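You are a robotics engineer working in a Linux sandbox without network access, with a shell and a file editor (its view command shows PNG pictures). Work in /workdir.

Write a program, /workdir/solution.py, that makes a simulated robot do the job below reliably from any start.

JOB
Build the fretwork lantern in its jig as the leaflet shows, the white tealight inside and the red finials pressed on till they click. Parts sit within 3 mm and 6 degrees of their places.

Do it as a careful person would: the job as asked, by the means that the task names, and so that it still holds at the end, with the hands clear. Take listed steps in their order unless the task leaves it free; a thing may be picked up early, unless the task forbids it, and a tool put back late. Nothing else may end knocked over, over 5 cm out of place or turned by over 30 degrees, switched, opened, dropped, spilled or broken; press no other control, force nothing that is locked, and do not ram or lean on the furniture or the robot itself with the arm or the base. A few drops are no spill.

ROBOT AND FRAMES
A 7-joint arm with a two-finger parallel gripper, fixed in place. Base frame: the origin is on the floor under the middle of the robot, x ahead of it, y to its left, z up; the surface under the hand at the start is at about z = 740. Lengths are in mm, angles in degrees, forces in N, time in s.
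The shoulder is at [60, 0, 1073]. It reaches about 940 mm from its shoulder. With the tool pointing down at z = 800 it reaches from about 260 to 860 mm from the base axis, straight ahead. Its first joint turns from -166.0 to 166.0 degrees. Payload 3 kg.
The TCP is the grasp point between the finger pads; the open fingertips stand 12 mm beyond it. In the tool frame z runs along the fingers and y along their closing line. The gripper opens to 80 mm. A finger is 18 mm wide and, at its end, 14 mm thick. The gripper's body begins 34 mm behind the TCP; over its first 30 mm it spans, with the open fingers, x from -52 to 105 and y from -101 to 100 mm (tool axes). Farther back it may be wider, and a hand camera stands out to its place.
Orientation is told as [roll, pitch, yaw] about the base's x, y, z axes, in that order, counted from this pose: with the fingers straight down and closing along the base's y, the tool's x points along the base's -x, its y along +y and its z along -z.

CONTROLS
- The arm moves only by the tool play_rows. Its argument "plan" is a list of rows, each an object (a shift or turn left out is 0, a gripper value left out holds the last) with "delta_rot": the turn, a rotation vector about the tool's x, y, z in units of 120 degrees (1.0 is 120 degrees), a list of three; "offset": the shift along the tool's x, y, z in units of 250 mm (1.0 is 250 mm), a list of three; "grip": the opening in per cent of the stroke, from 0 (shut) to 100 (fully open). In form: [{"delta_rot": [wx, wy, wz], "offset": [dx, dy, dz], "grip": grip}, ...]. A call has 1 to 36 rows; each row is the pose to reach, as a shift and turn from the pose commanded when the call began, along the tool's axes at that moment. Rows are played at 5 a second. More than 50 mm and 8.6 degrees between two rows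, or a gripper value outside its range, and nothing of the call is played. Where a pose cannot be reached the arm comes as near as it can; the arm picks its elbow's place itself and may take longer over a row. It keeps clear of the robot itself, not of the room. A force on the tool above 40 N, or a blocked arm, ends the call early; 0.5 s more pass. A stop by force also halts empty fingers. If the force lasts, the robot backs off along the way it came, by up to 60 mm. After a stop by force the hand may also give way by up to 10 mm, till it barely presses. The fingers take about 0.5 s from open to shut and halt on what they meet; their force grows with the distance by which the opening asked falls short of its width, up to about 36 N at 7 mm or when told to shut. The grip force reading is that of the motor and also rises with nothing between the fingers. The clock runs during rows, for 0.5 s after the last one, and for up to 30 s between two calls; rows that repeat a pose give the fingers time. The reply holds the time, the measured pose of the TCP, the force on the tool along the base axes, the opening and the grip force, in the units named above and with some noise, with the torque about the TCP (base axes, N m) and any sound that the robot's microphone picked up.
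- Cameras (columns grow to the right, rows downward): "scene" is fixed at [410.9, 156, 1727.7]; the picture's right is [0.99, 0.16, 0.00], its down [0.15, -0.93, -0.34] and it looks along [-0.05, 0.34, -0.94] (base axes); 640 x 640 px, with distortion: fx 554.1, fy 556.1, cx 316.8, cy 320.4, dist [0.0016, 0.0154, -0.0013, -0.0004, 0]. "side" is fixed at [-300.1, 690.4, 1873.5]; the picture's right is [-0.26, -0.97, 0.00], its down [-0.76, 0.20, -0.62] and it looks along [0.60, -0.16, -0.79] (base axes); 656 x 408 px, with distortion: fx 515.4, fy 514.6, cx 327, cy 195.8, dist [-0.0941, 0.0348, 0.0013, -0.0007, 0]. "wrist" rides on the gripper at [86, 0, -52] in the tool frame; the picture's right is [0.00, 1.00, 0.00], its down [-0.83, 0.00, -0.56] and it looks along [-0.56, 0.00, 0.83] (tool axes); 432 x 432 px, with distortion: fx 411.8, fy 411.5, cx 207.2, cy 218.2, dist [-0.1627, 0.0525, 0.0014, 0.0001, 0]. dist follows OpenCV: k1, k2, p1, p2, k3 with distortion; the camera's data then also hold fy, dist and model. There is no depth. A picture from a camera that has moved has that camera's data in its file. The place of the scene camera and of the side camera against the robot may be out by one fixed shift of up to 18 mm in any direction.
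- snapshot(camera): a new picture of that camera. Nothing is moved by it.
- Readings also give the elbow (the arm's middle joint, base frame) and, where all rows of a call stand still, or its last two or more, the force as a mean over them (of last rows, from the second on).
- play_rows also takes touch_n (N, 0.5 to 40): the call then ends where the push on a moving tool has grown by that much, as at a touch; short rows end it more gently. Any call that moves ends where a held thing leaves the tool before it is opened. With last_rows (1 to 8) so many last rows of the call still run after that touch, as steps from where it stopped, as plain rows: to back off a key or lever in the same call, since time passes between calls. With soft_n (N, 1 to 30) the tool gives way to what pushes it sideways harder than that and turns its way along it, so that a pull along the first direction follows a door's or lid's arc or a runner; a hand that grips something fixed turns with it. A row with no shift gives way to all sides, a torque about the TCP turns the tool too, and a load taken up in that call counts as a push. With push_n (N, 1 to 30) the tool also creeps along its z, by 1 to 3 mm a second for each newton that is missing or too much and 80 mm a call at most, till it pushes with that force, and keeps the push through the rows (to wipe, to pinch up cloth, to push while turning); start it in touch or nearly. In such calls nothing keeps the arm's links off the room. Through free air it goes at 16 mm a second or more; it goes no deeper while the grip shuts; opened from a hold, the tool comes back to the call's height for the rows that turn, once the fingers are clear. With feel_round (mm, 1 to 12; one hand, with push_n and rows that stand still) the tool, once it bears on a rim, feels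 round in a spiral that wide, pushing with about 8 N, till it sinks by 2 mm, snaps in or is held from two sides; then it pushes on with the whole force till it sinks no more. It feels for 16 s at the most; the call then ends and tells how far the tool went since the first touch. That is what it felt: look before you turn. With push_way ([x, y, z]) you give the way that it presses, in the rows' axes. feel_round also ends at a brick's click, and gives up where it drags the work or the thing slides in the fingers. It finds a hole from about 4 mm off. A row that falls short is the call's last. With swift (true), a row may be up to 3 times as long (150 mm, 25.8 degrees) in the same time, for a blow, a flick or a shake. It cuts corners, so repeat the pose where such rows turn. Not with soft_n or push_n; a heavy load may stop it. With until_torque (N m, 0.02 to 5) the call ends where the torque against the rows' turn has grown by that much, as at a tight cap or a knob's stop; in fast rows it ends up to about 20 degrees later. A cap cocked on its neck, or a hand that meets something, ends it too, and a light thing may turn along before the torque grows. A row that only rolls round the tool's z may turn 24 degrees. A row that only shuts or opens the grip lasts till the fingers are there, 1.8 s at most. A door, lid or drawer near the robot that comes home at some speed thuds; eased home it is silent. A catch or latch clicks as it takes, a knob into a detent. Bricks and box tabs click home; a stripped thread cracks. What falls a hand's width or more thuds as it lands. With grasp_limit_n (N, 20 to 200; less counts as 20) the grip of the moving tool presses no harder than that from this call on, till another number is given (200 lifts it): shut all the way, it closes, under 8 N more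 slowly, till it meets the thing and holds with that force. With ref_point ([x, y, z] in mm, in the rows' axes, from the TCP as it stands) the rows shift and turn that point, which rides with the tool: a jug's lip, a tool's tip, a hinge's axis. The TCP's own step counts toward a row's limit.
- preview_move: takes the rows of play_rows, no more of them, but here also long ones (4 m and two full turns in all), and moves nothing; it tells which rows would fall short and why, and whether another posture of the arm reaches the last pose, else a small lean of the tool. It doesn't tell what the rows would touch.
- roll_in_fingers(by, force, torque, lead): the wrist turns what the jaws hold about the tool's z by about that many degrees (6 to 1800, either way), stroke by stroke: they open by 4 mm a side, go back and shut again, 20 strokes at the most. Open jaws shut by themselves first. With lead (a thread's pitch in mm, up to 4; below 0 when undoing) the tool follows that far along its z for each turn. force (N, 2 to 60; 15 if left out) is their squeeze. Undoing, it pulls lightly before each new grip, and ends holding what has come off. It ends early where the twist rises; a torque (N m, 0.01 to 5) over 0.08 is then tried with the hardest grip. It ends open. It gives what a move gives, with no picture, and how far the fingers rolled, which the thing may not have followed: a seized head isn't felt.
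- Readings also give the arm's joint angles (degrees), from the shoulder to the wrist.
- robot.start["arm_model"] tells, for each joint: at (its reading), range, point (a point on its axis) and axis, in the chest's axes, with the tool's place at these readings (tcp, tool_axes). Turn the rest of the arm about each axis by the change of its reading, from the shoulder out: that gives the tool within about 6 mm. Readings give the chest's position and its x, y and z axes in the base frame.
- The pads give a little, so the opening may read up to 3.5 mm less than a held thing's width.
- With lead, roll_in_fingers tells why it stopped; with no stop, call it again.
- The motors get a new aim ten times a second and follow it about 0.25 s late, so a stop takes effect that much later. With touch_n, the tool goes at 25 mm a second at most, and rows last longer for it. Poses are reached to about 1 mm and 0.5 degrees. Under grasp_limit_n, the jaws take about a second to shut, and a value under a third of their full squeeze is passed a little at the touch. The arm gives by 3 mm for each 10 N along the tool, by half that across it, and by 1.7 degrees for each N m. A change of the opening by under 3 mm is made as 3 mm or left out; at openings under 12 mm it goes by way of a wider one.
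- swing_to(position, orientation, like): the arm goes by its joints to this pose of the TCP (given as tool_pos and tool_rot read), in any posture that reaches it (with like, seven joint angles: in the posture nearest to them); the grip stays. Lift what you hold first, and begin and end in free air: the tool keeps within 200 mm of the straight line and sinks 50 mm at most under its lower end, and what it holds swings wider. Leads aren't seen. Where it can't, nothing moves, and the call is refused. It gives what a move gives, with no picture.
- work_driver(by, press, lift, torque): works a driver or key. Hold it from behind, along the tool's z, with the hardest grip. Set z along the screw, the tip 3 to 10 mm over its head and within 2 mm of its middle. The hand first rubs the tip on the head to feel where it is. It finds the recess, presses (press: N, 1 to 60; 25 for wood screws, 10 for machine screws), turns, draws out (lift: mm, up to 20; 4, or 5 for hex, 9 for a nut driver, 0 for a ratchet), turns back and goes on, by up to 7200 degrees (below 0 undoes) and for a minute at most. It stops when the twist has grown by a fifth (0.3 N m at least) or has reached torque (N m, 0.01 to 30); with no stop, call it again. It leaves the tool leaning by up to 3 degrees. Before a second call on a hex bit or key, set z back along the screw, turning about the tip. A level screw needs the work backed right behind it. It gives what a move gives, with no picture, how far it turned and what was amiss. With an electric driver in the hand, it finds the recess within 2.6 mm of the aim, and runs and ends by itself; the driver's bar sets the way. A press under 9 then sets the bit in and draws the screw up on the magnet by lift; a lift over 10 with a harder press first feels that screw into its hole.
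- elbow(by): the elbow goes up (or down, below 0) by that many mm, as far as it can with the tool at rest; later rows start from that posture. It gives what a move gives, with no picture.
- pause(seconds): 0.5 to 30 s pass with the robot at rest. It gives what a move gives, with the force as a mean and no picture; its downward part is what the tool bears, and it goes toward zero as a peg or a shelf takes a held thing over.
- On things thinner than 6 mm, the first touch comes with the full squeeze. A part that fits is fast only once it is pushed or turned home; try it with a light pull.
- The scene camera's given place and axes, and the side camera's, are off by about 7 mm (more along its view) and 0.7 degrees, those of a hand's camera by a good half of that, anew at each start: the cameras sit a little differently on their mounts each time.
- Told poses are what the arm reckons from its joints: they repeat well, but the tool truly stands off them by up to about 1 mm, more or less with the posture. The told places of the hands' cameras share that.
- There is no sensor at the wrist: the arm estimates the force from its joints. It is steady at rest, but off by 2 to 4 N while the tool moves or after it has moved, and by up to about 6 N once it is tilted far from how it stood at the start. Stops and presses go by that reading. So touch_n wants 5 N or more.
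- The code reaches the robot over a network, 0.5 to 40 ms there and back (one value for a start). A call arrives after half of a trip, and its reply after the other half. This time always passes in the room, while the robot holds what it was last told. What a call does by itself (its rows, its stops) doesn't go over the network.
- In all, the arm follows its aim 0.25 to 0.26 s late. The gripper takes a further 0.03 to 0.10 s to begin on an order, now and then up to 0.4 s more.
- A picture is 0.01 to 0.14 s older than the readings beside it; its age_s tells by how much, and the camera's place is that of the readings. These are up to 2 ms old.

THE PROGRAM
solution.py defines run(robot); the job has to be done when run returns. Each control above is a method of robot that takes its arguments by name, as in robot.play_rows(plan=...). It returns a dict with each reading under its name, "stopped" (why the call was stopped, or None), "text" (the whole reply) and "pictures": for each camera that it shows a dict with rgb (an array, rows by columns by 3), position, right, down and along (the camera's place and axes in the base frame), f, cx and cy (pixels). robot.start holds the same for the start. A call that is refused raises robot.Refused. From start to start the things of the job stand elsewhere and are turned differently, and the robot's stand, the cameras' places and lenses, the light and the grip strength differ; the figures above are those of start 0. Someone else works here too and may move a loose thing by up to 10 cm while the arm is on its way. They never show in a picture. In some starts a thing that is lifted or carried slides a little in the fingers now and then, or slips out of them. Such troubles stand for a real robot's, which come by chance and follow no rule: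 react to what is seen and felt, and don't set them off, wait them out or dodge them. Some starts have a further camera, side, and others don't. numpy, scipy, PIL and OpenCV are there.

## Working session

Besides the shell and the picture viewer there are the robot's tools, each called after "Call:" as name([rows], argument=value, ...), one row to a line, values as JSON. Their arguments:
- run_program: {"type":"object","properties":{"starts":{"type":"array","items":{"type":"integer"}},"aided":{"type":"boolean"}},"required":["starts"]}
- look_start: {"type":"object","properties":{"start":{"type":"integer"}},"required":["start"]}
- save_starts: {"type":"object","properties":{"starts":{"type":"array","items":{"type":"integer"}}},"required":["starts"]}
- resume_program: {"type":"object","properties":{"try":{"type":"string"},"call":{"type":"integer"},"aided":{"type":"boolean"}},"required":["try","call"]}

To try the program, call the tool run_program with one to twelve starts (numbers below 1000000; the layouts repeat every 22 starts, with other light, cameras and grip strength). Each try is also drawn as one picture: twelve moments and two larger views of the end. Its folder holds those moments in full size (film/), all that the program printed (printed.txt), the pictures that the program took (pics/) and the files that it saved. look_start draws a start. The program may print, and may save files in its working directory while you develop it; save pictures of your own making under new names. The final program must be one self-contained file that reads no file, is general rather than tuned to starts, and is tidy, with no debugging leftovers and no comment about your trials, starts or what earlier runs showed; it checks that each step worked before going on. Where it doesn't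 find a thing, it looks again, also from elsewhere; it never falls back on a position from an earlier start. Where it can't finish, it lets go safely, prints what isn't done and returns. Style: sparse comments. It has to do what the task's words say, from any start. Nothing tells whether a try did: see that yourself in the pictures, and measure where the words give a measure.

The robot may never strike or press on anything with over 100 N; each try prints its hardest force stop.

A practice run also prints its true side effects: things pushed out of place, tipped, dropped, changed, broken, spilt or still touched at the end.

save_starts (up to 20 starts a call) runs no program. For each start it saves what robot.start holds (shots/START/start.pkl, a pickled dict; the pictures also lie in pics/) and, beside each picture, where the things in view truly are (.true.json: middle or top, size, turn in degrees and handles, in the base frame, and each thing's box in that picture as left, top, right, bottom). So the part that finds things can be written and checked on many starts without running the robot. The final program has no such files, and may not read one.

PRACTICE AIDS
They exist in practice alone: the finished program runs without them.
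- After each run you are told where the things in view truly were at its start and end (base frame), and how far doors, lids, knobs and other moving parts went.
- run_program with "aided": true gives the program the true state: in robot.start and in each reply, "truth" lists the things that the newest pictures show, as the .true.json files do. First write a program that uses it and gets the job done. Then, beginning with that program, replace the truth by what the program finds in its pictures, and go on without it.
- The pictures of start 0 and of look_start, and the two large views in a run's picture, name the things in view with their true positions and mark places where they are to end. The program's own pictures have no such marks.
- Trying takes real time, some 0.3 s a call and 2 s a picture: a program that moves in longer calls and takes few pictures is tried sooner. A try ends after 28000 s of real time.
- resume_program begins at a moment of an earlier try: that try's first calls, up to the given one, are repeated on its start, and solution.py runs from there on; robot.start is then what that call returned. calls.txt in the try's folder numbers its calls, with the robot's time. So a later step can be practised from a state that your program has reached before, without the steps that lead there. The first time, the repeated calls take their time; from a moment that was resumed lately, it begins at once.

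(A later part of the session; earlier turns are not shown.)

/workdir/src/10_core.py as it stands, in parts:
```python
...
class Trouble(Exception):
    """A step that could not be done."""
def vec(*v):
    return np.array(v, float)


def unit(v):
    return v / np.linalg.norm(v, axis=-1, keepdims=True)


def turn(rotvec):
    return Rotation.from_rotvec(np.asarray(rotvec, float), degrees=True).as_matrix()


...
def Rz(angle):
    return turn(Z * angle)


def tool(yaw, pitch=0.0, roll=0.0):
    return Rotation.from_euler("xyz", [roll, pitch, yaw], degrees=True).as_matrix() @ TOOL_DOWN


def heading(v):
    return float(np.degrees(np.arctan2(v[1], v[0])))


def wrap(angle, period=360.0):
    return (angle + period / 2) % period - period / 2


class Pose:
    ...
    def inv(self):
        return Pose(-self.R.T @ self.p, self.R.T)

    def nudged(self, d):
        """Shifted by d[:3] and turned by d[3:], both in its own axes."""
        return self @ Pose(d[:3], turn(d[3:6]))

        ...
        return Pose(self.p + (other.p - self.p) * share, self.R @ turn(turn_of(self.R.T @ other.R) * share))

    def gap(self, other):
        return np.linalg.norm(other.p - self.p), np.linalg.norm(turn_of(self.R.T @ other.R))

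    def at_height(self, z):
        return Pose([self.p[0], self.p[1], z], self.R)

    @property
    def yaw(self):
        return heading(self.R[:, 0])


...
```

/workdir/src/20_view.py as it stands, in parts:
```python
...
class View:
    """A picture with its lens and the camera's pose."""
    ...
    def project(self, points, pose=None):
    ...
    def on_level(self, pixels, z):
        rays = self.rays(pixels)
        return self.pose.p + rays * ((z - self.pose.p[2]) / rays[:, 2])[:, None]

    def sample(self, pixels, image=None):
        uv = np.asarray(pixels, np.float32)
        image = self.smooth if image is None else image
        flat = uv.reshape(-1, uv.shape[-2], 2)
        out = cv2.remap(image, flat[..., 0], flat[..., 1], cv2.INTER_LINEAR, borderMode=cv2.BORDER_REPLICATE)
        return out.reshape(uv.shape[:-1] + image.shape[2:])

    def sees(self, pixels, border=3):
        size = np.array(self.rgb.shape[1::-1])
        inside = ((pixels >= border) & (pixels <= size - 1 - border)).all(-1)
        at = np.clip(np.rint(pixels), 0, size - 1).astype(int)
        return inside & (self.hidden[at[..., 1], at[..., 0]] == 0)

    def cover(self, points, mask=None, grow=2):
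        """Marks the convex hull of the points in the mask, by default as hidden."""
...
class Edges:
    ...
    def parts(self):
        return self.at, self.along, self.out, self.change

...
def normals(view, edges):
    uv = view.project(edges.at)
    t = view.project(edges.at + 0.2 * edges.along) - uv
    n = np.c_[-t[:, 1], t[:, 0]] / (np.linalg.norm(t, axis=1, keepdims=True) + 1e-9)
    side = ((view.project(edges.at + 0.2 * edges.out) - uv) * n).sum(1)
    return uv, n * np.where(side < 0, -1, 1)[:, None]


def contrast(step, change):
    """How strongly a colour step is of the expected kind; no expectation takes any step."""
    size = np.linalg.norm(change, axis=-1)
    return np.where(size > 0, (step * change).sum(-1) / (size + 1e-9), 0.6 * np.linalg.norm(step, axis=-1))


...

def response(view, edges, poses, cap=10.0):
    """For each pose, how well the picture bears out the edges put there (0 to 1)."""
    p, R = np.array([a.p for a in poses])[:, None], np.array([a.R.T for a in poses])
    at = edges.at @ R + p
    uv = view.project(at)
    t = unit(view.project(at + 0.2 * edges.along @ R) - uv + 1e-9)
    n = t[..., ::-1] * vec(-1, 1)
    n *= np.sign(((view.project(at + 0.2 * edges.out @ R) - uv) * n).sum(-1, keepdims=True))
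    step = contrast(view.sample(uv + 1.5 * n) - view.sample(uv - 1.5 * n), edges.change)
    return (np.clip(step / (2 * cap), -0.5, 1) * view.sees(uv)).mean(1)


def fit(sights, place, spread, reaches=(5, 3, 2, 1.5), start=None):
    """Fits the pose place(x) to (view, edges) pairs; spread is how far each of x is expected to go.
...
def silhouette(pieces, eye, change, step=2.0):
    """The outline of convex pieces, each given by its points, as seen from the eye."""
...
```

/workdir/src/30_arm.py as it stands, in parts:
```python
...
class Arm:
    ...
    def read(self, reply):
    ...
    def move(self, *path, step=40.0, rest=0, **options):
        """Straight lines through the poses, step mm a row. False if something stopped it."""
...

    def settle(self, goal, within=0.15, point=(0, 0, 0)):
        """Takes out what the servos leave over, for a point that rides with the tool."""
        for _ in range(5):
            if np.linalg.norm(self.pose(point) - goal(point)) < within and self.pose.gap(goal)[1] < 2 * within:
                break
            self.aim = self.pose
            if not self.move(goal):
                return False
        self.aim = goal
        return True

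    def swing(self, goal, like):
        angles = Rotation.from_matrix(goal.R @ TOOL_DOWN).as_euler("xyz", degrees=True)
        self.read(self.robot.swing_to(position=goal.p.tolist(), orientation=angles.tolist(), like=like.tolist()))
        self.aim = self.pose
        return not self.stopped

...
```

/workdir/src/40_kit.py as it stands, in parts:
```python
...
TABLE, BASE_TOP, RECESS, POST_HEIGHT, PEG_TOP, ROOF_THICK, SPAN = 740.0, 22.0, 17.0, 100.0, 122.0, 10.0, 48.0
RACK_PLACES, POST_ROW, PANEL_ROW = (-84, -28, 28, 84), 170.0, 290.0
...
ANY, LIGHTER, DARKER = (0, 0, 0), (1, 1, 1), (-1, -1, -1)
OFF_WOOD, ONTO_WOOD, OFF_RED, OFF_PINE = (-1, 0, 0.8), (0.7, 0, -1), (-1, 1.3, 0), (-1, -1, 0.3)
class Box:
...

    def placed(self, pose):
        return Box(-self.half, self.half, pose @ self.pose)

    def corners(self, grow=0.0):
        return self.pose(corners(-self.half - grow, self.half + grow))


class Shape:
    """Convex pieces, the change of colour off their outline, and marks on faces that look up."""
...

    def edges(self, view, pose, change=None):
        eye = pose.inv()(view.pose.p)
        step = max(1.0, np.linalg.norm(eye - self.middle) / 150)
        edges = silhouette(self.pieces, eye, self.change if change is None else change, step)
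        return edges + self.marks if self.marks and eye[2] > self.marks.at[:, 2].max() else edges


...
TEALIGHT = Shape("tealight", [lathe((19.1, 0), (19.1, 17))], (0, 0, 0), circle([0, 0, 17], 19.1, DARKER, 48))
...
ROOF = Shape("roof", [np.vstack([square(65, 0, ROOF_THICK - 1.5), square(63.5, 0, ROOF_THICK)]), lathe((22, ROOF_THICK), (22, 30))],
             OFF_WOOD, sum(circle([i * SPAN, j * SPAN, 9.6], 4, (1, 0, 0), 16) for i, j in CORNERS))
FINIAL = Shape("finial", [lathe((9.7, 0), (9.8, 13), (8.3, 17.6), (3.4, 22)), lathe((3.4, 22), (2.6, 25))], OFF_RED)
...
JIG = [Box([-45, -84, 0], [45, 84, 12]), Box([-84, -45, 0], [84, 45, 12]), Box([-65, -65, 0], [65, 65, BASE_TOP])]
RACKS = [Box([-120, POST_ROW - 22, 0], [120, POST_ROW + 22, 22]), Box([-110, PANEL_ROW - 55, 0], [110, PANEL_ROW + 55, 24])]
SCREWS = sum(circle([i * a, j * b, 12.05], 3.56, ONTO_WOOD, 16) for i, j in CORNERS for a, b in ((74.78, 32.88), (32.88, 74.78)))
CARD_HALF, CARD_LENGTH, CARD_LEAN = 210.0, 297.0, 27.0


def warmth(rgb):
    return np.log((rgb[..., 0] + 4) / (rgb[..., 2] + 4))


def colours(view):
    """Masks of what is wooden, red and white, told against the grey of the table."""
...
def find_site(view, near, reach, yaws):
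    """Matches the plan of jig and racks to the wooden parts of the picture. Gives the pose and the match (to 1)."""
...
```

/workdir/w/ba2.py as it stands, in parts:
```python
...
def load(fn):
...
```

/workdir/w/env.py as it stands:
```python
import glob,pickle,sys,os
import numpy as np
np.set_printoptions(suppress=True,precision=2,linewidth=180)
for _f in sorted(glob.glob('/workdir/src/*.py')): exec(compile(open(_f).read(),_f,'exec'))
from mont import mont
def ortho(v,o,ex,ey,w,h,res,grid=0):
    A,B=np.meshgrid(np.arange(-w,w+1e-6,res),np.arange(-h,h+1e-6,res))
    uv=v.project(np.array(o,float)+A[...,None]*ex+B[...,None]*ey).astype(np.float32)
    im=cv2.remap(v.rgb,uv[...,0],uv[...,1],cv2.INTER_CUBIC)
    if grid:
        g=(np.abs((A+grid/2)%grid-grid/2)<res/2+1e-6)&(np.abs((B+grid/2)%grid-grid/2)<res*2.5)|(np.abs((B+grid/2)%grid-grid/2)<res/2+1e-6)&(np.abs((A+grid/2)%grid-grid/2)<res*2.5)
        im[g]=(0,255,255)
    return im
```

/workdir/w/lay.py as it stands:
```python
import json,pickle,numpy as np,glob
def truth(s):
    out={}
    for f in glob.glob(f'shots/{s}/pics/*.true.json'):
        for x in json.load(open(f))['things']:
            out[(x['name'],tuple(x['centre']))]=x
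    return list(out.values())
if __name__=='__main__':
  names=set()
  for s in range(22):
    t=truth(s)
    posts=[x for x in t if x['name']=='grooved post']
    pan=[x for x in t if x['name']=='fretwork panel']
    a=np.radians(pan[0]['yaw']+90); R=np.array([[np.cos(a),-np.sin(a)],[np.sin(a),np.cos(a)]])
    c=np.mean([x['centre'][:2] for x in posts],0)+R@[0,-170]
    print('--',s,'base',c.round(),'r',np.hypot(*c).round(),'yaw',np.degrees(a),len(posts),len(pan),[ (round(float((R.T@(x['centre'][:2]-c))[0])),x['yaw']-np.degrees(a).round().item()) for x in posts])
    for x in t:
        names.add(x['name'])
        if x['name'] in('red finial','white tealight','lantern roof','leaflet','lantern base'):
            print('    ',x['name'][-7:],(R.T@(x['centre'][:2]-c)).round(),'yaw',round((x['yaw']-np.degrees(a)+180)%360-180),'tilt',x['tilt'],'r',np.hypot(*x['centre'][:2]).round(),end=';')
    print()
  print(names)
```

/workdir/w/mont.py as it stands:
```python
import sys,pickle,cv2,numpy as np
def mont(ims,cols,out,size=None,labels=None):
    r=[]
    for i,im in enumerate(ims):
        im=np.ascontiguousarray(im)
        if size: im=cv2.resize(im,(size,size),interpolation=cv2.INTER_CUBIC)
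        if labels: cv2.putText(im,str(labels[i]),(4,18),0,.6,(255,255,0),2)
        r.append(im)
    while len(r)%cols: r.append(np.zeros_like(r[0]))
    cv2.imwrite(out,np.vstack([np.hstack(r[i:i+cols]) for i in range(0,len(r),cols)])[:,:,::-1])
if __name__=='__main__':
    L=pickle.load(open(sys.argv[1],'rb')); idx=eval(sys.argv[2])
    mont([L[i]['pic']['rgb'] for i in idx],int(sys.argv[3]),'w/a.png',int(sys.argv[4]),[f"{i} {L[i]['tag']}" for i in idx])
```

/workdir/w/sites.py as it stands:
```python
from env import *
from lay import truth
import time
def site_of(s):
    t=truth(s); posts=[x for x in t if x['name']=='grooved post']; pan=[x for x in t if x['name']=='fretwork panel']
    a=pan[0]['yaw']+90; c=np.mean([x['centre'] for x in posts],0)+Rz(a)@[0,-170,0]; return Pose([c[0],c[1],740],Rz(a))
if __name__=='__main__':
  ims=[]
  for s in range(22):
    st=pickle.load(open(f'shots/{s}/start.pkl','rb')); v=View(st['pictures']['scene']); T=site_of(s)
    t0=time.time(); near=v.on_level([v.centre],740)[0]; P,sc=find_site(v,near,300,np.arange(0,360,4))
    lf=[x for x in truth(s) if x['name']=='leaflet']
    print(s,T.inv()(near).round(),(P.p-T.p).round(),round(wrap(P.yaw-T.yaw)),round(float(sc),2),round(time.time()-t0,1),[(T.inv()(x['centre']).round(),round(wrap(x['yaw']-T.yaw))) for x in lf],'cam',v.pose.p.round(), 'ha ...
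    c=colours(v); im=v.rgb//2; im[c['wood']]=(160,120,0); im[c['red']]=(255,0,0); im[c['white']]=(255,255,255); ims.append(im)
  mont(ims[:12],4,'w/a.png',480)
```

View /workdir/w/a.png

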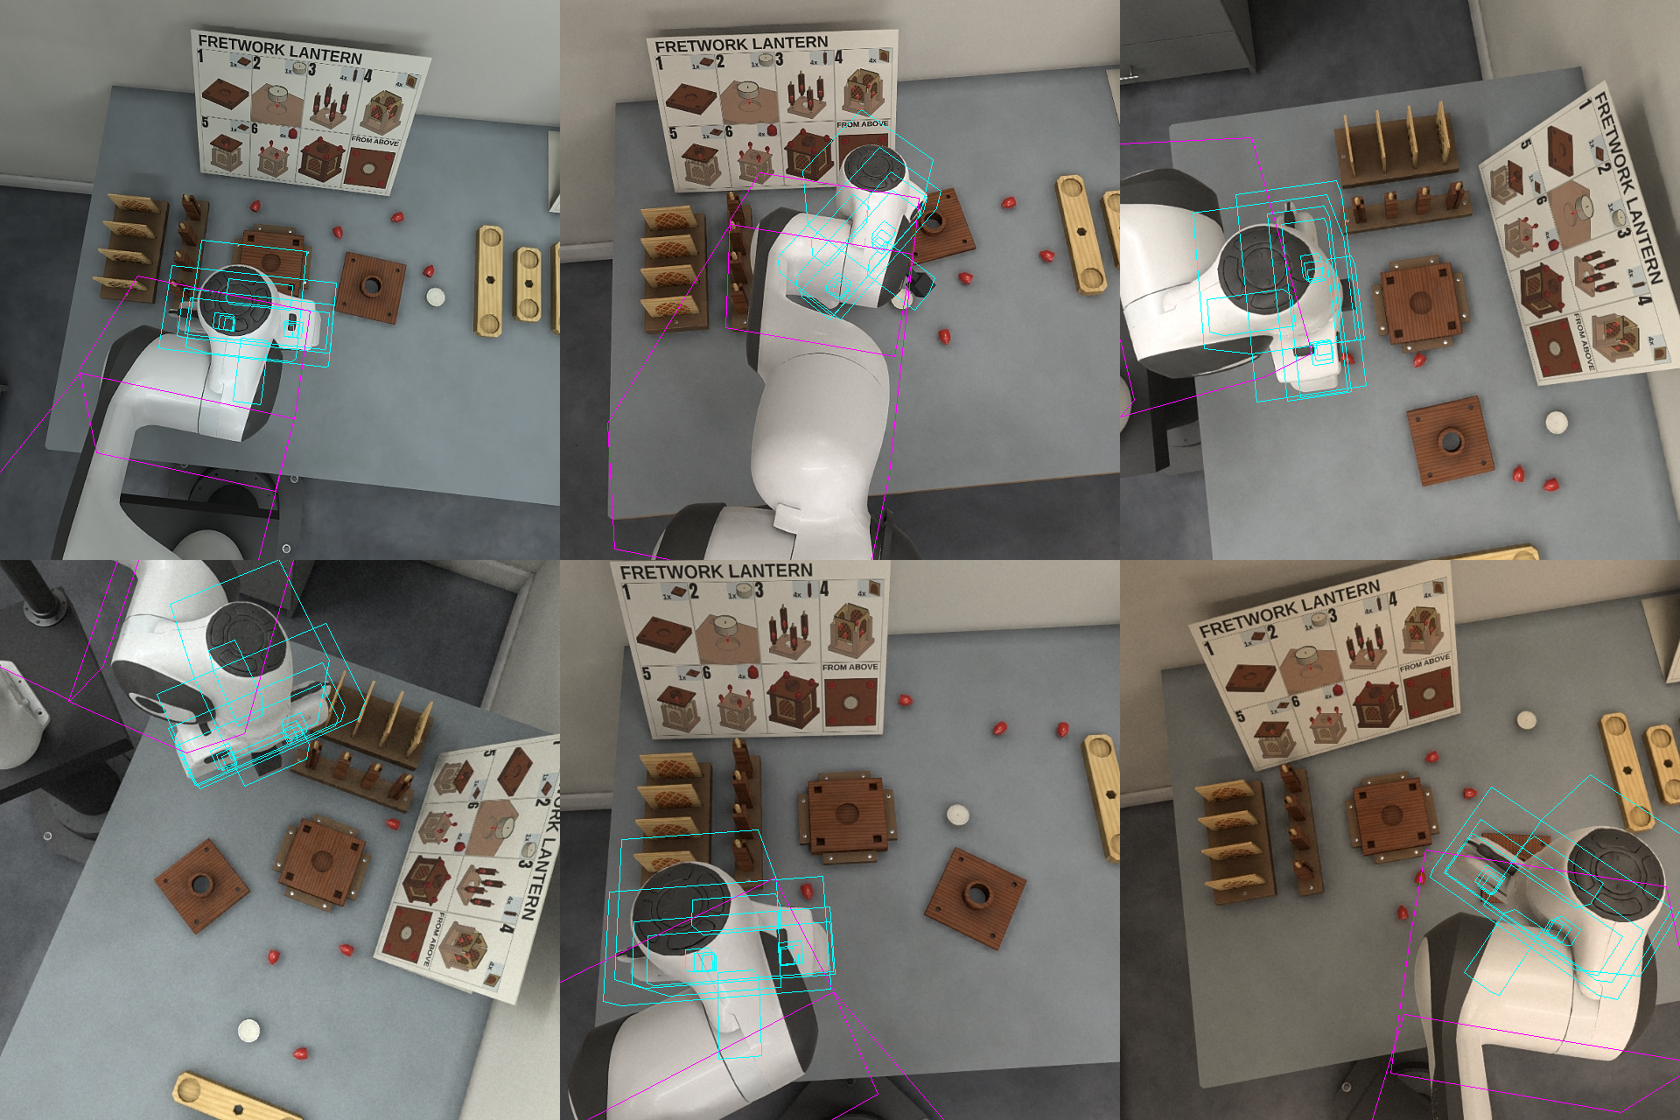

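```bash
cd /workdir && python3 - <<'E'
import re
p='src/20_view.py'; s=open(p).read()
s=s.replace('''def response(view, edges, poses, cap=10.0):
    """For each pose, how well the picture bears out the edges put there (0 to 1)."""
    p, R = np.array([a.p for a in poses])[:, None], np.array([a.R.T for a in poses])
    at = edges.at @ R + p
    uv = view.project(at)
    t = unit(view.project(at + 0.2 * edges.along @ R) - uv + 1e-9)
    n = t[..., ::-1] * vec(-1, 1)
    n *= np.sign(((view.project(at + 0.2 * edges.out @ R) - uv) * n).sum(-1, keepdims=True))
    step = contrast(view.sample(uv + 1.5 * n) - view.sample(uv - 1.5 * n), edges.change)
    return (np.clip(step / (2 * cap), -0.5, 1) * view.sees(uv)).mean(1)
''','''def response(view, edges, shifts, gap=2.0):
    """For each shift of the edges, how well the picture bears them out (to 1)."""
    uv, n = view.project(edges.at + shifts[:, None]), gap * normals(view, edges)[1]
    step = contrast(view.sample(uv + n) - view.sample(uv - n), edges.change)
    return (np.clip(step / 20, -0.5, 1) * view.sees(uv)).mean(1)


def grid(frame, reach, step):
    """Shifts in the frame's plane."""
    span = step * np.arange(-np.ceil(reach / step), np.ceil(reach / step) + 1)
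    return (span[:, None, None] * frame.R[:, 0] + span[:, None] * frame.R[:, 1]).reshape(-1, 3)
''')
s+='''

def refine(view, shape, pose, frame, spread, reaches=(5, 3, 2, 1.5)):
    """Fits a shape's pose; spread is its expected shift and turn in the frame. Gives the share that agrees, and the pose."""
    def place(x):
        return frame.nudged(x) @ frame.inv() @ pose

    x = np.zeros(6)
    for stage in (reaches[:2], reaches[2:]):
        x, share = fit([(view, shape.edges(view, place(x)))], place, spread, stage, x)
    return share, place(x)


def locate(view, shape, guesses, frame, reach, spread):
    """Searches the frame's plane round each guess, and refines the best."""
    pixel = np.linalg.norm(frame.p - view.pose.p) / view.focal[0]
    gap = np.clip(reach / pixel / 10, 1.5, 4)
    shifts, found = grid(frame, reach, gap * pixel), []
    for guess in guesses:
        score = response(view, shape.edges(view, guess).placed(guess), shifts, gap)
        score -= 0.05 * np.linalg.norm(shifts, axis=1) / reach
        found.append((score.max(), guess, shifts[score.argmax()]))
    found.sort(key=lambda item: -item[0])
    return max((refine(view, shape, guess + shift, frame + shift, spread) for _, guess, shift in found[:3]), key=lambda item: item[0])
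'''
open(p,'w').write(s)

p='src/10_core.py'; s=open(p).read()
s=s.replace('''    @property
    def yaw(self):''','''    def turned(self, frame, angle):
        """Turned about the frame's z axis."""
        return frame @ Pose(R=Rz(angle)) @ frame.inv() @ self

    @property
    def yaw(self):''')
open(p,'w').write(s)

p='src/30_arm.py'; s=open(p).read()
a=s.index('    def settle'); b=s.index('    def swing')
s=s[:a]+'''    def settle(self, goal, point=(0, 0, 0), within=0.45):
        """Takes out what the servos leave over, for a point that rides with the tool."""
        for gain in (1.0, 0.5, 0.5, 0.4, 0.4, 0.3):
            miss = goal(point) - self.pose(point)
            if np.linalg.norm(miss * vec(1, 1, 0.4)) < within:
                break
            self.aim = goal + -gain * miss
            self.move(goal)
        self.aim = goal

'''+s[b:]
s=s.replace('''        self.read(self.robot.swing_to(position=goal.p.tolist(), orientation=angles.tolist(), like=like.tolist()))
''','''        self.read(self.robot.swing_to(position=goal.p.tolist(), orientation=angles.tolist(), like=like.tolist()))
''')
open(p,'w').write(s)

p='src/40_kit.py'; s=open(p).read()
s=s.replace('''    def placed(self, pose):
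        return Box(-self.half, self.half, pose @ self.pose)

    def corners(self, grow=0.0):
        return self.pose(corners(-self.half - grow, self.half + grow))
''','''    def placed(self, pose, grow=0.0):
        return Box(-self.half - grow, self.half + grow, pose @ self.pose)

    def corners(self, grow=0.0):
        return self.pose(corners(-self.half - grow, self.half + grow))
''')
s=s.replace('''    def edges(self, view, pose, change=None):
        eye = pose.inv()(view.pose.p)
        step = max(1.0, np.linalg.norm(eye - self.middle) / 150)
        edges = silhouette(self.pieces, eye, self.change if change is None else change, step)
''','''    def edges(self, view, pose):
        eye = pose.inv()(view.pose.p)
        edges = silhouette(self.pieces, eye, self.change, max(1.0, np.linalg.norm(eye - self.middle) / 150))
''')
a=s.index('CARD_HALF'); b=s.index('def warmth')
s=s[:a]+'''POST_PLACES = [Pose([x, POST_ROW, BASE_TOP]) for x in RACK_PLACES]
PANEL_PLACES = [Pose([x, PANEL_ROW, 4], Rz(90)) for x in RACK_PLACES]
SITE = Shape("site", [box.corners() for box in JIG + RACKS] + [place(POST.pieces[0]) for place in POST_PLACES]
             + [place(PANEL.pieces[0]) for place in PANEL_PLACES], OFF_WOOD)
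LEAN = Pose(R=turn(30 * Y))
LEAFLET = Shape("leaflet", [LEAN(corners([0, -212, 0], [1, 212, 296]))], DARKER)
LEAFLET_STAND = Box([0, -212, -10], [165, 212, 306], LEAN)
LYING = Pose([-12.5, 0, 9.8], turn(90 * Y))
ON_TABLE = (30, 30, 0.01, 0.01, 0.01, 30)


'''+s[b:]
open(p,'w').write(s)
E
cat > src/60_bench.py <<'E'


# ---------------------------------------------------------------- the things on the table

class Part:
    """A part's pose, how far it may be from there, and whether it is built in."""

    def __init__(self, shape, pose, slack):
        self.shape, self.pose, self.slack, self.built = shape, pose, slack, False

    @property
    def middle(self):
        return self.pose(self.shape.middle)

    def boxes(self):
        return [box.placed(self.pose, self.slack) for box in self.shape.boxes]


def resting(shape, spot, spread=0):
    """Poses in which the shape may rest at a spot of the table."""
    if shape is FINIAL:
        return [spot @ Pose(R=Rz(yaw)) @ LYING for yaw in range(0, 360, 15)] + [spot]
    return [spot @ Pose(R=Rz(yaw)) for yaw in (range(-spread, spread + 1, 2) if shape is ROOF else [0])]


def patches(view, mask, level):
    """Oblongs round the mask's patches, taken to lie at that level: middle and turn, and the two sides."""
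    for contour in cv2.findContours(mask.astype(np.uint8), cv2.RETR_EXTERNAL, cv2.CHAIN_APPROX_NONE)[0]:
        middle, sides, yaw = cv2.minAreaRect(view.on_level(contour[:, 0], level)[:, :2].astype(np.float32))
        yield Pose([*middle, level], Rz(yaw)), np.array(sides)


class Bench:
    """Where the jig, the parts and the things to keep clear of are."""

    def __init__(self, view):
        site, match = find_site(view, view.on_level(view.centre, TABLE)[0], 300, range(0, 360, 4))
        share, site = refine(view, SITE, site, site, (15, 15, 15, 0.7, 0.7, 3), (8, 5, 3, 2, 1.5))
        if match < 0.6 or share < 0.4:
            raise Trouble("the jig is not to be seen")
        self.eye = site.inv() @ view.pose
        self.site = self.base = Pose(site.p, Rz(site.yaw)).at_height(TABLE)
        view.pose = self.site @ self.eye
        middle = self.site @ Pose([200, 0, 0])
        share, leaflet = locate(view, LEAFLET, [middle.turned(middle, yaw) for yaw in range(-12, 13, 2)], middle, 200, ON_TABLE)
        if share < 0.4:
            raise Trouble("the leaflet is not to be seen")
        self.leaflet = self.site.inv() @ leaflet
        self.parts, self.others = [], []

    @property
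    def table(self):
        return self.site.p[2]

    def stock(self):
        self.parts = [Part(shape, self.site @ place, 1.0)
                      for shape, places in ((POST, POST_PLACES), (PANEL, PANEL_PLACES)) for place in places]

    def waiting(self, shape):
        return [part for part in self.parts if part.shape is shape and not part.built]

    def fixtures(self):
        return [box.placed(self.site) for box in JIG + RACKS] + [LEAFLET_STAND.placed(self.site @ self.leaflet, 6)]

    def obstacles(self, without=None):
        return self.fixtures() + self.others + [box for part in self.parts if part is not without for box in part.boxes()]

    def survey(self, view):
        """Finds the loose parts, and the other things that lie about, in a picture of the whole table."""
        view.pose = self.site @ self.eye
        loose = [part for part in self.parts if part.shape in (TEALIGHT, ROOF, FINIAL) and not part.built]
        self.parts = [part for part in self.parts if part not in loose]
        leaflet = self.site @ self.leaflet
        view.cover(leaflet(LEAFLET.boxes[0].corners(6)))
        for box in [box.placed(self.site) for box in JIG + RACKS] + [box for part in self.parts for box in part.boxes()]:
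            view.cover(box.corners(), grow=1)
        masks = colours(view)
        for shape, colour, height, least, most, count in (
                (TEALIGHT, "white", 17, 20, 50, 1), (ROOF, "wood", 10, 105, 155, 1), (FINIAL, "red", 10, 6, 34, 4)):
            spots = [spot.at_height(self.table) for spot, sides in patches(view, masks[colour], self.table + height)
                     if least < sides.min() and sides.max() < most and spot.gap(self.site)[0] < 600]
            for spot in sorted(spots, key=lambda spot: spot.gap(self.site)[0]):
                share, pose = locate(view, shape, resting(shape, spot, 4), spot, 5, ON_TABLE)
                part = Part(shape, pose, 3.0)
                if share > 0.5 and sum(other.shape is shape for other in self.parts) < count:
                    known = [old for old in loose if old.shape is shape and np.linalg.norm(old.middle - part.middle) < 6]
                    self.parts.append(known[0] if known else part)
                    view.cover(pose(np.vstack(shape.pieces)), grow=3)
        rest = cv2.morphologyEx(((masks["wood"] | masks["red"]) & (view.hidden == 0)).astype(np.uint8), cv2.MORPH_OPEN, np.ones((5, 5)))
        self.others = [Box([*-sides / 2 - 6, -20], [*sides / 2 + 6, 8], spot) for spot, sides in patches(view, rest, self.table + 20)]
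E
cat > w/t.py <<'E'
from env import *
from lay import truth
from sites import site_of
import time
ims=[]
for s in range(22):
    st=pickle.load(open(f'shots/{s}/start.pkl','rb')); v=View(st['pictures']['scene']); T=site_of(s); t0=time.time()
    try: b=Bench(v)
    except Trouble as e: print(s,e); continue
    t1=time.time(); b.site=T; b.stock(); b.survey(v); o=[]
    for p in b.parts[8:]:
        th=min([x for x in truth(s) if p.shape.name in x['name']],key=lambda x:np.linalg.norm(x['centre']-p.middle),default=None)
        if th: o.append(f"{p.shape.name[:3]} {np.linalg.norm((th['centre']-p.middle)[:2]):.0f} "+(f"{wrap(heading(p.pose.R[:,2])-th['yaw']):.0f}" if p.shape is FINIAL else f"{wrap(p.pose.yaw-th['yaw'],90):.0f}" if p.shape is ROOF else ''))
    print(s,b.leaflet.p[:2].round(),round(b.leaflet.yaw),o,len(b.others),round(t1-t0,1),round(time.time()-t1,1))
    im=v.rgb.copy()
    for bx in b.obstacles():
        cv2.polylines(im,[cv2.convexHull(np.rint(v.project(bx.corners())).astype(np.int32))],True,(0,255,255),1)
    ims.append(im)
mont(ims[:12],4,'w/a.png',480)
E
python3 w/t.py 2>&1 | grep -v Warn
```

```text
0 [172.  27.] 5 ['tea 5 ', 'roo 3 -0', 'fin 0 -4', 'fin 5 3', 'fin 2 -12', 'fin 6 6'] 3 3.2 1.4
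1 [164. -55.] -2 ['tea 2 ', 'roo 2 0', 'fin 2 13', 'fin 1 6', 'fin 4 -7', 'fin 4 -12'] 3 2.7 1.0
2 [192. 117.] -1 ['tea 2 ', 'roo 3 -0', 'fin 1 -4', 'fin 4 -4', 'fin 3 -13', 'fin 4 27'] 2 2.5 0.9
3 [168.  33.] 5 ['tea 1 ', 'roo 2 -0', 'fin 1 5', 'fin 2 -1', 'fin 4 -1', 'fin 3 2'] 1 2.9 0.8
4 [148.  78.] 1 ['tea 2 ', 'roo 1 0', 'fin 2 12', 'fin 2 7', 'fin 0 8', 'fin 3 3'] 1 2.7 0.8
5 [169.  58.] -6 ['tea 2 ', 'roo 2 1', 'fin 2 -10', 'fin 1 8', 'fin 4 43', 'fin 1 -28'] 2 3.1 1.5
6 [186.  86.] -3 ['tea 3 ', 'roo 3 0', 'fin 3 -6', 'fin 1 12', 'fin 0 -0', 'fin 3 -5'] 2 3.1 1.2
7 [187.   0.] 0 ['tea 3 ', 'roo 2 -0', 'fin 3 -23', 'fin 1 43', 'fin 3 27', 'fin 4 -15'] 4 3.3 1.3
8 [195.  53.] 0 ['tea 1 ', 'roo 1 0', 'fin 3 -6', 'fin 2 16', 'fin 2 -11', 'fin 3 -7'] 1 3.4 1.2
9 [187. -32.] -1 ['tea 2 ', 'roo 2 0', 'fin 0 -23', 'fin 3 1', 'fin 4 3', 'fin 3 -13'] 3 2.9 1.5
10 [193. -15.] -1 ['tea 2 ', 'roo 2 -0', 'fin 3 -7', 'fin 1 6', 'fin 3 -2', 'fin 5 -16'] 2 3.1 1.3
11 [177.   3.] 0 ['tea 1 ', 'roo 2 0', 'fin 2 3', 'fin 2 -9', 'fin 3 -7', 'fin 2 -2'] 2 2.7 1.0
12 [164.  52.] 4 ['tea 3 ', 'roo 2 -0', 'fin 1 -5', 'fin 2 40', 'fin 3 -1', 'fin 2 -28'] 6 2.3 1.0
13 [178.  50.] -5 ['tea 2 ', 'roo 3 -0', 'fin 1 10', 'fin 3 -13', 'fin 2 -11', 'fin 7 11'] 1 4.1 1.7
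14 [169. 135.] -2 ['tea 1 ', 'roo 1 -0', 'fin 1 1', 'fin 2 -12', 'fin 3 9', 'fin 3 1'] 1 3.5 1.4
15 [180.   0.] 0 ['tea 2 ', 'roo 2 0', 'fin 4 4', 'fin 2 15', 'fin 1 2', 'fin 4 25'] 2 3.0 0.8
16 [200.  -4.] 0 ['tea 1 ', 'roo 2 1', 'fin 3 -2', 'fin 3 5', 'fin 3 5', 'fin 4 3'] 2 2.8 1.4
17 [181.  -1.] 0 ['tea 2 ', 'roo 2 -0', 'fin 1 -13', 'fin 2 -23', 'fin 4 -3', 'fin 1 -20'] 5 2.9 1.4
18 [188. -17.] 0 ['tea 1 ', 'roo 2 -1', 'fin 1 10', 'fin 2 3', 'fin 2 -2', 'fin 3 -8'] 1 3.3 1.1
19 [184.  32.] 0 ['tea 1 ', 'roo 3 -0', 'fin 2 -6', 'fin 2 1', 'fin 1 -22', 'fin 1 -3'] 2 2.7 1.1
20 [170.  40.] 7 ['tea 2 ', 'fin 3 -7', 'fin 3 -2', 'fin 2 3', 'fin 3 -5'] 4 2.5 0.7
21 the jig is not to be seen
```

View /workdir/w/a.png

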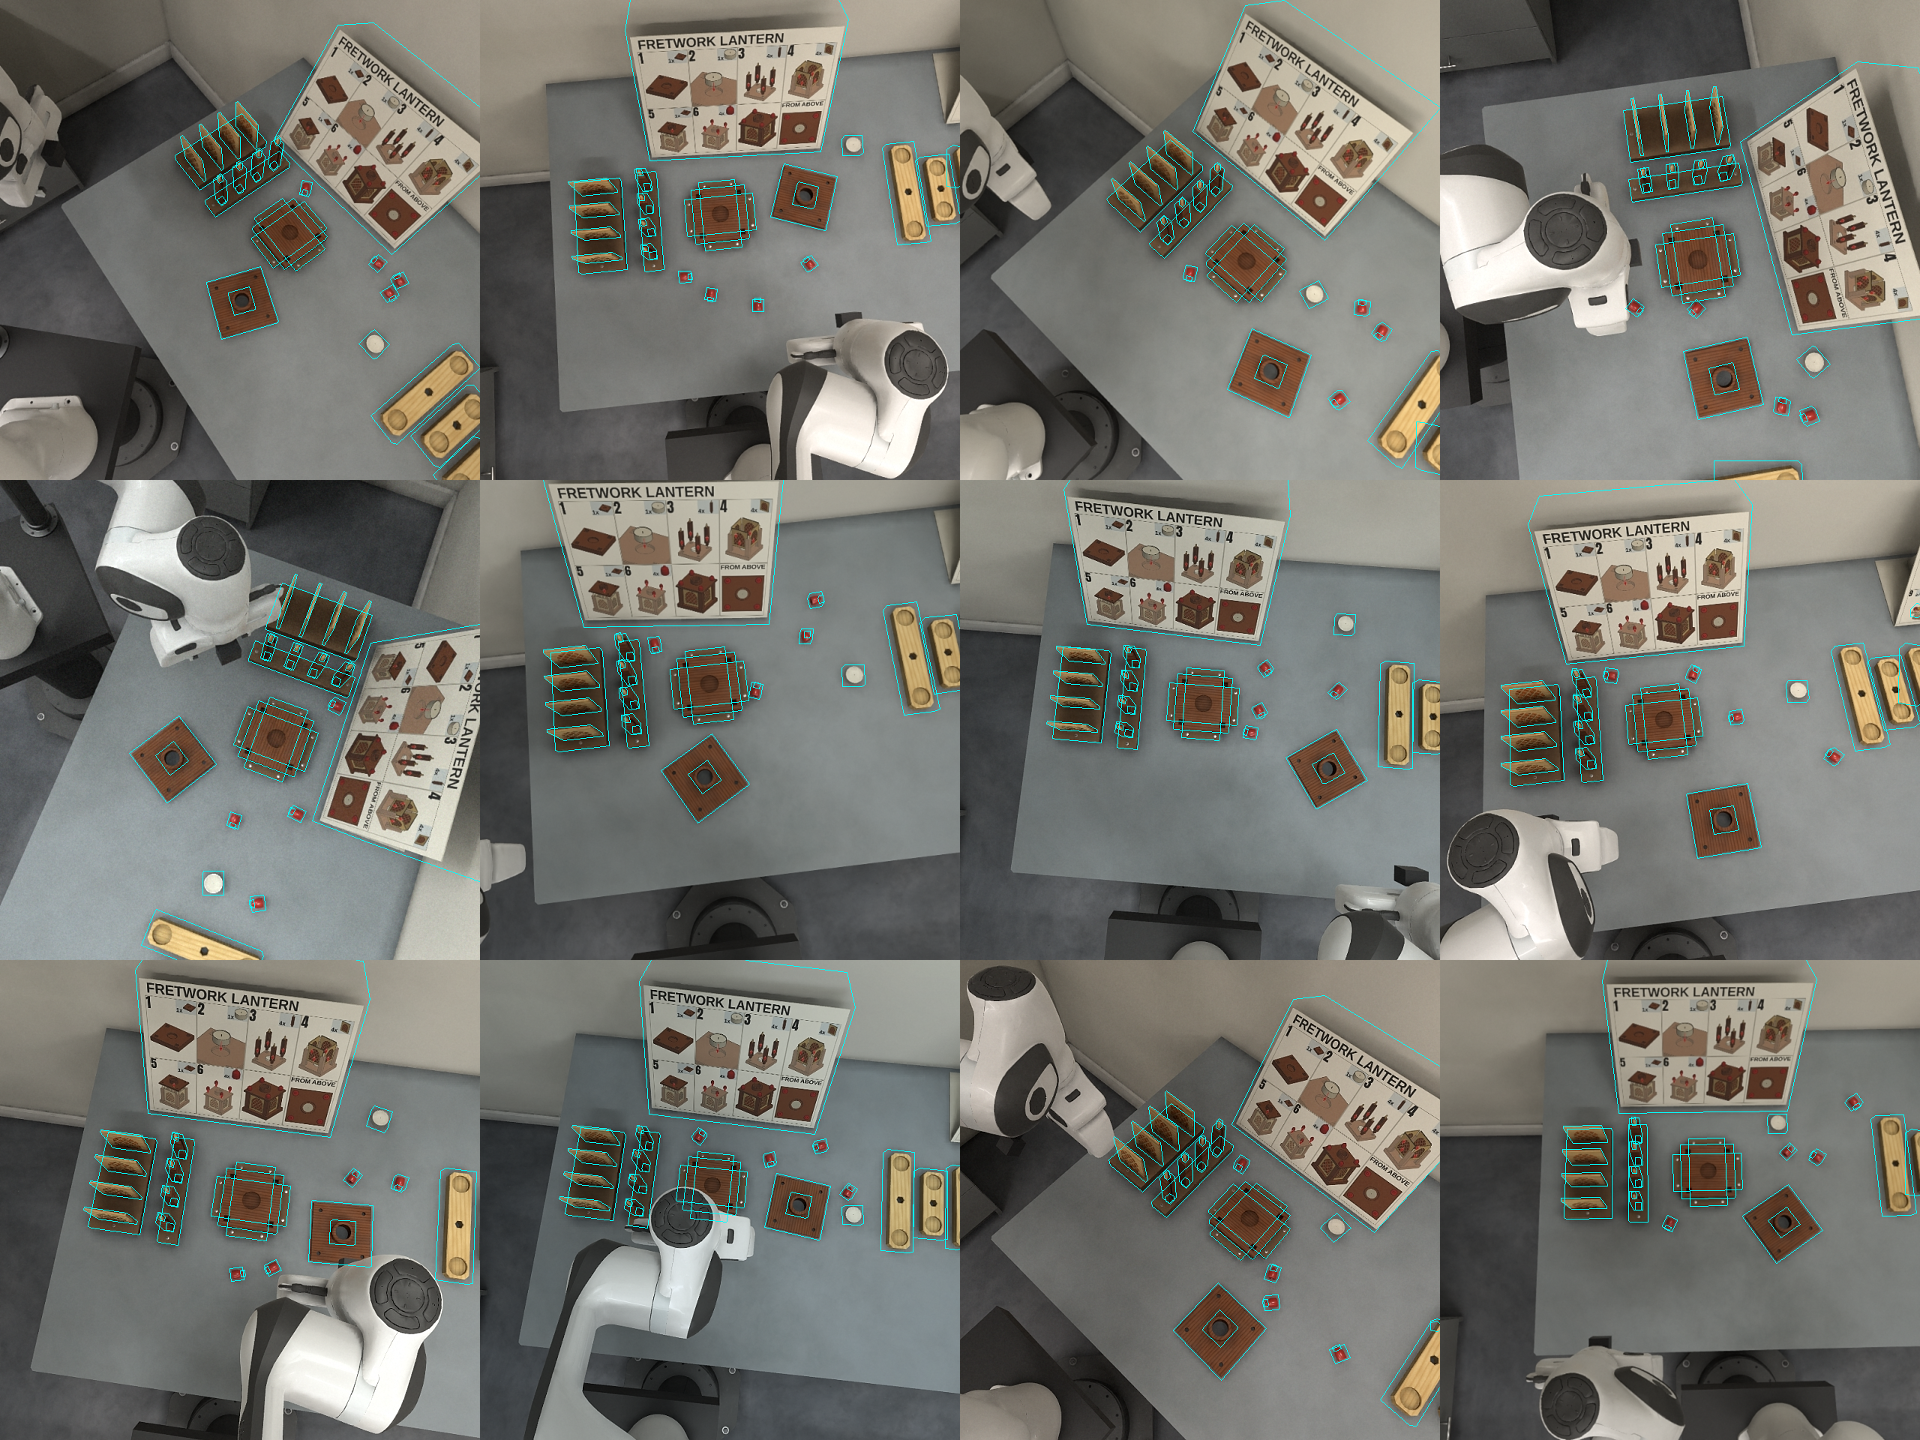

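```bash
cd /workdir && cat > w/t.py <<'E'
from env import *
from sites import site_of
ims=[]
for s in (1,2,8,17,4,5):
    st=pickle.load(open(f'shots/{s}/start.pkl','rb')); v=View(st['pictures']['scene']); T=site_of(s)
    b=Bench(v); L=b.site@b.leaflet@LEAN
    ims.append(np.vstack([ortho(v,L([0,170,z]),-L.R[:,1],-L.R[:,2],70,40,.25,10) for z in (296,0)]))
mont(ims,3,'w/a.png')
E
python3 w/t.py 2>&1 | grep -v Warn
```

```text
(no output)
```

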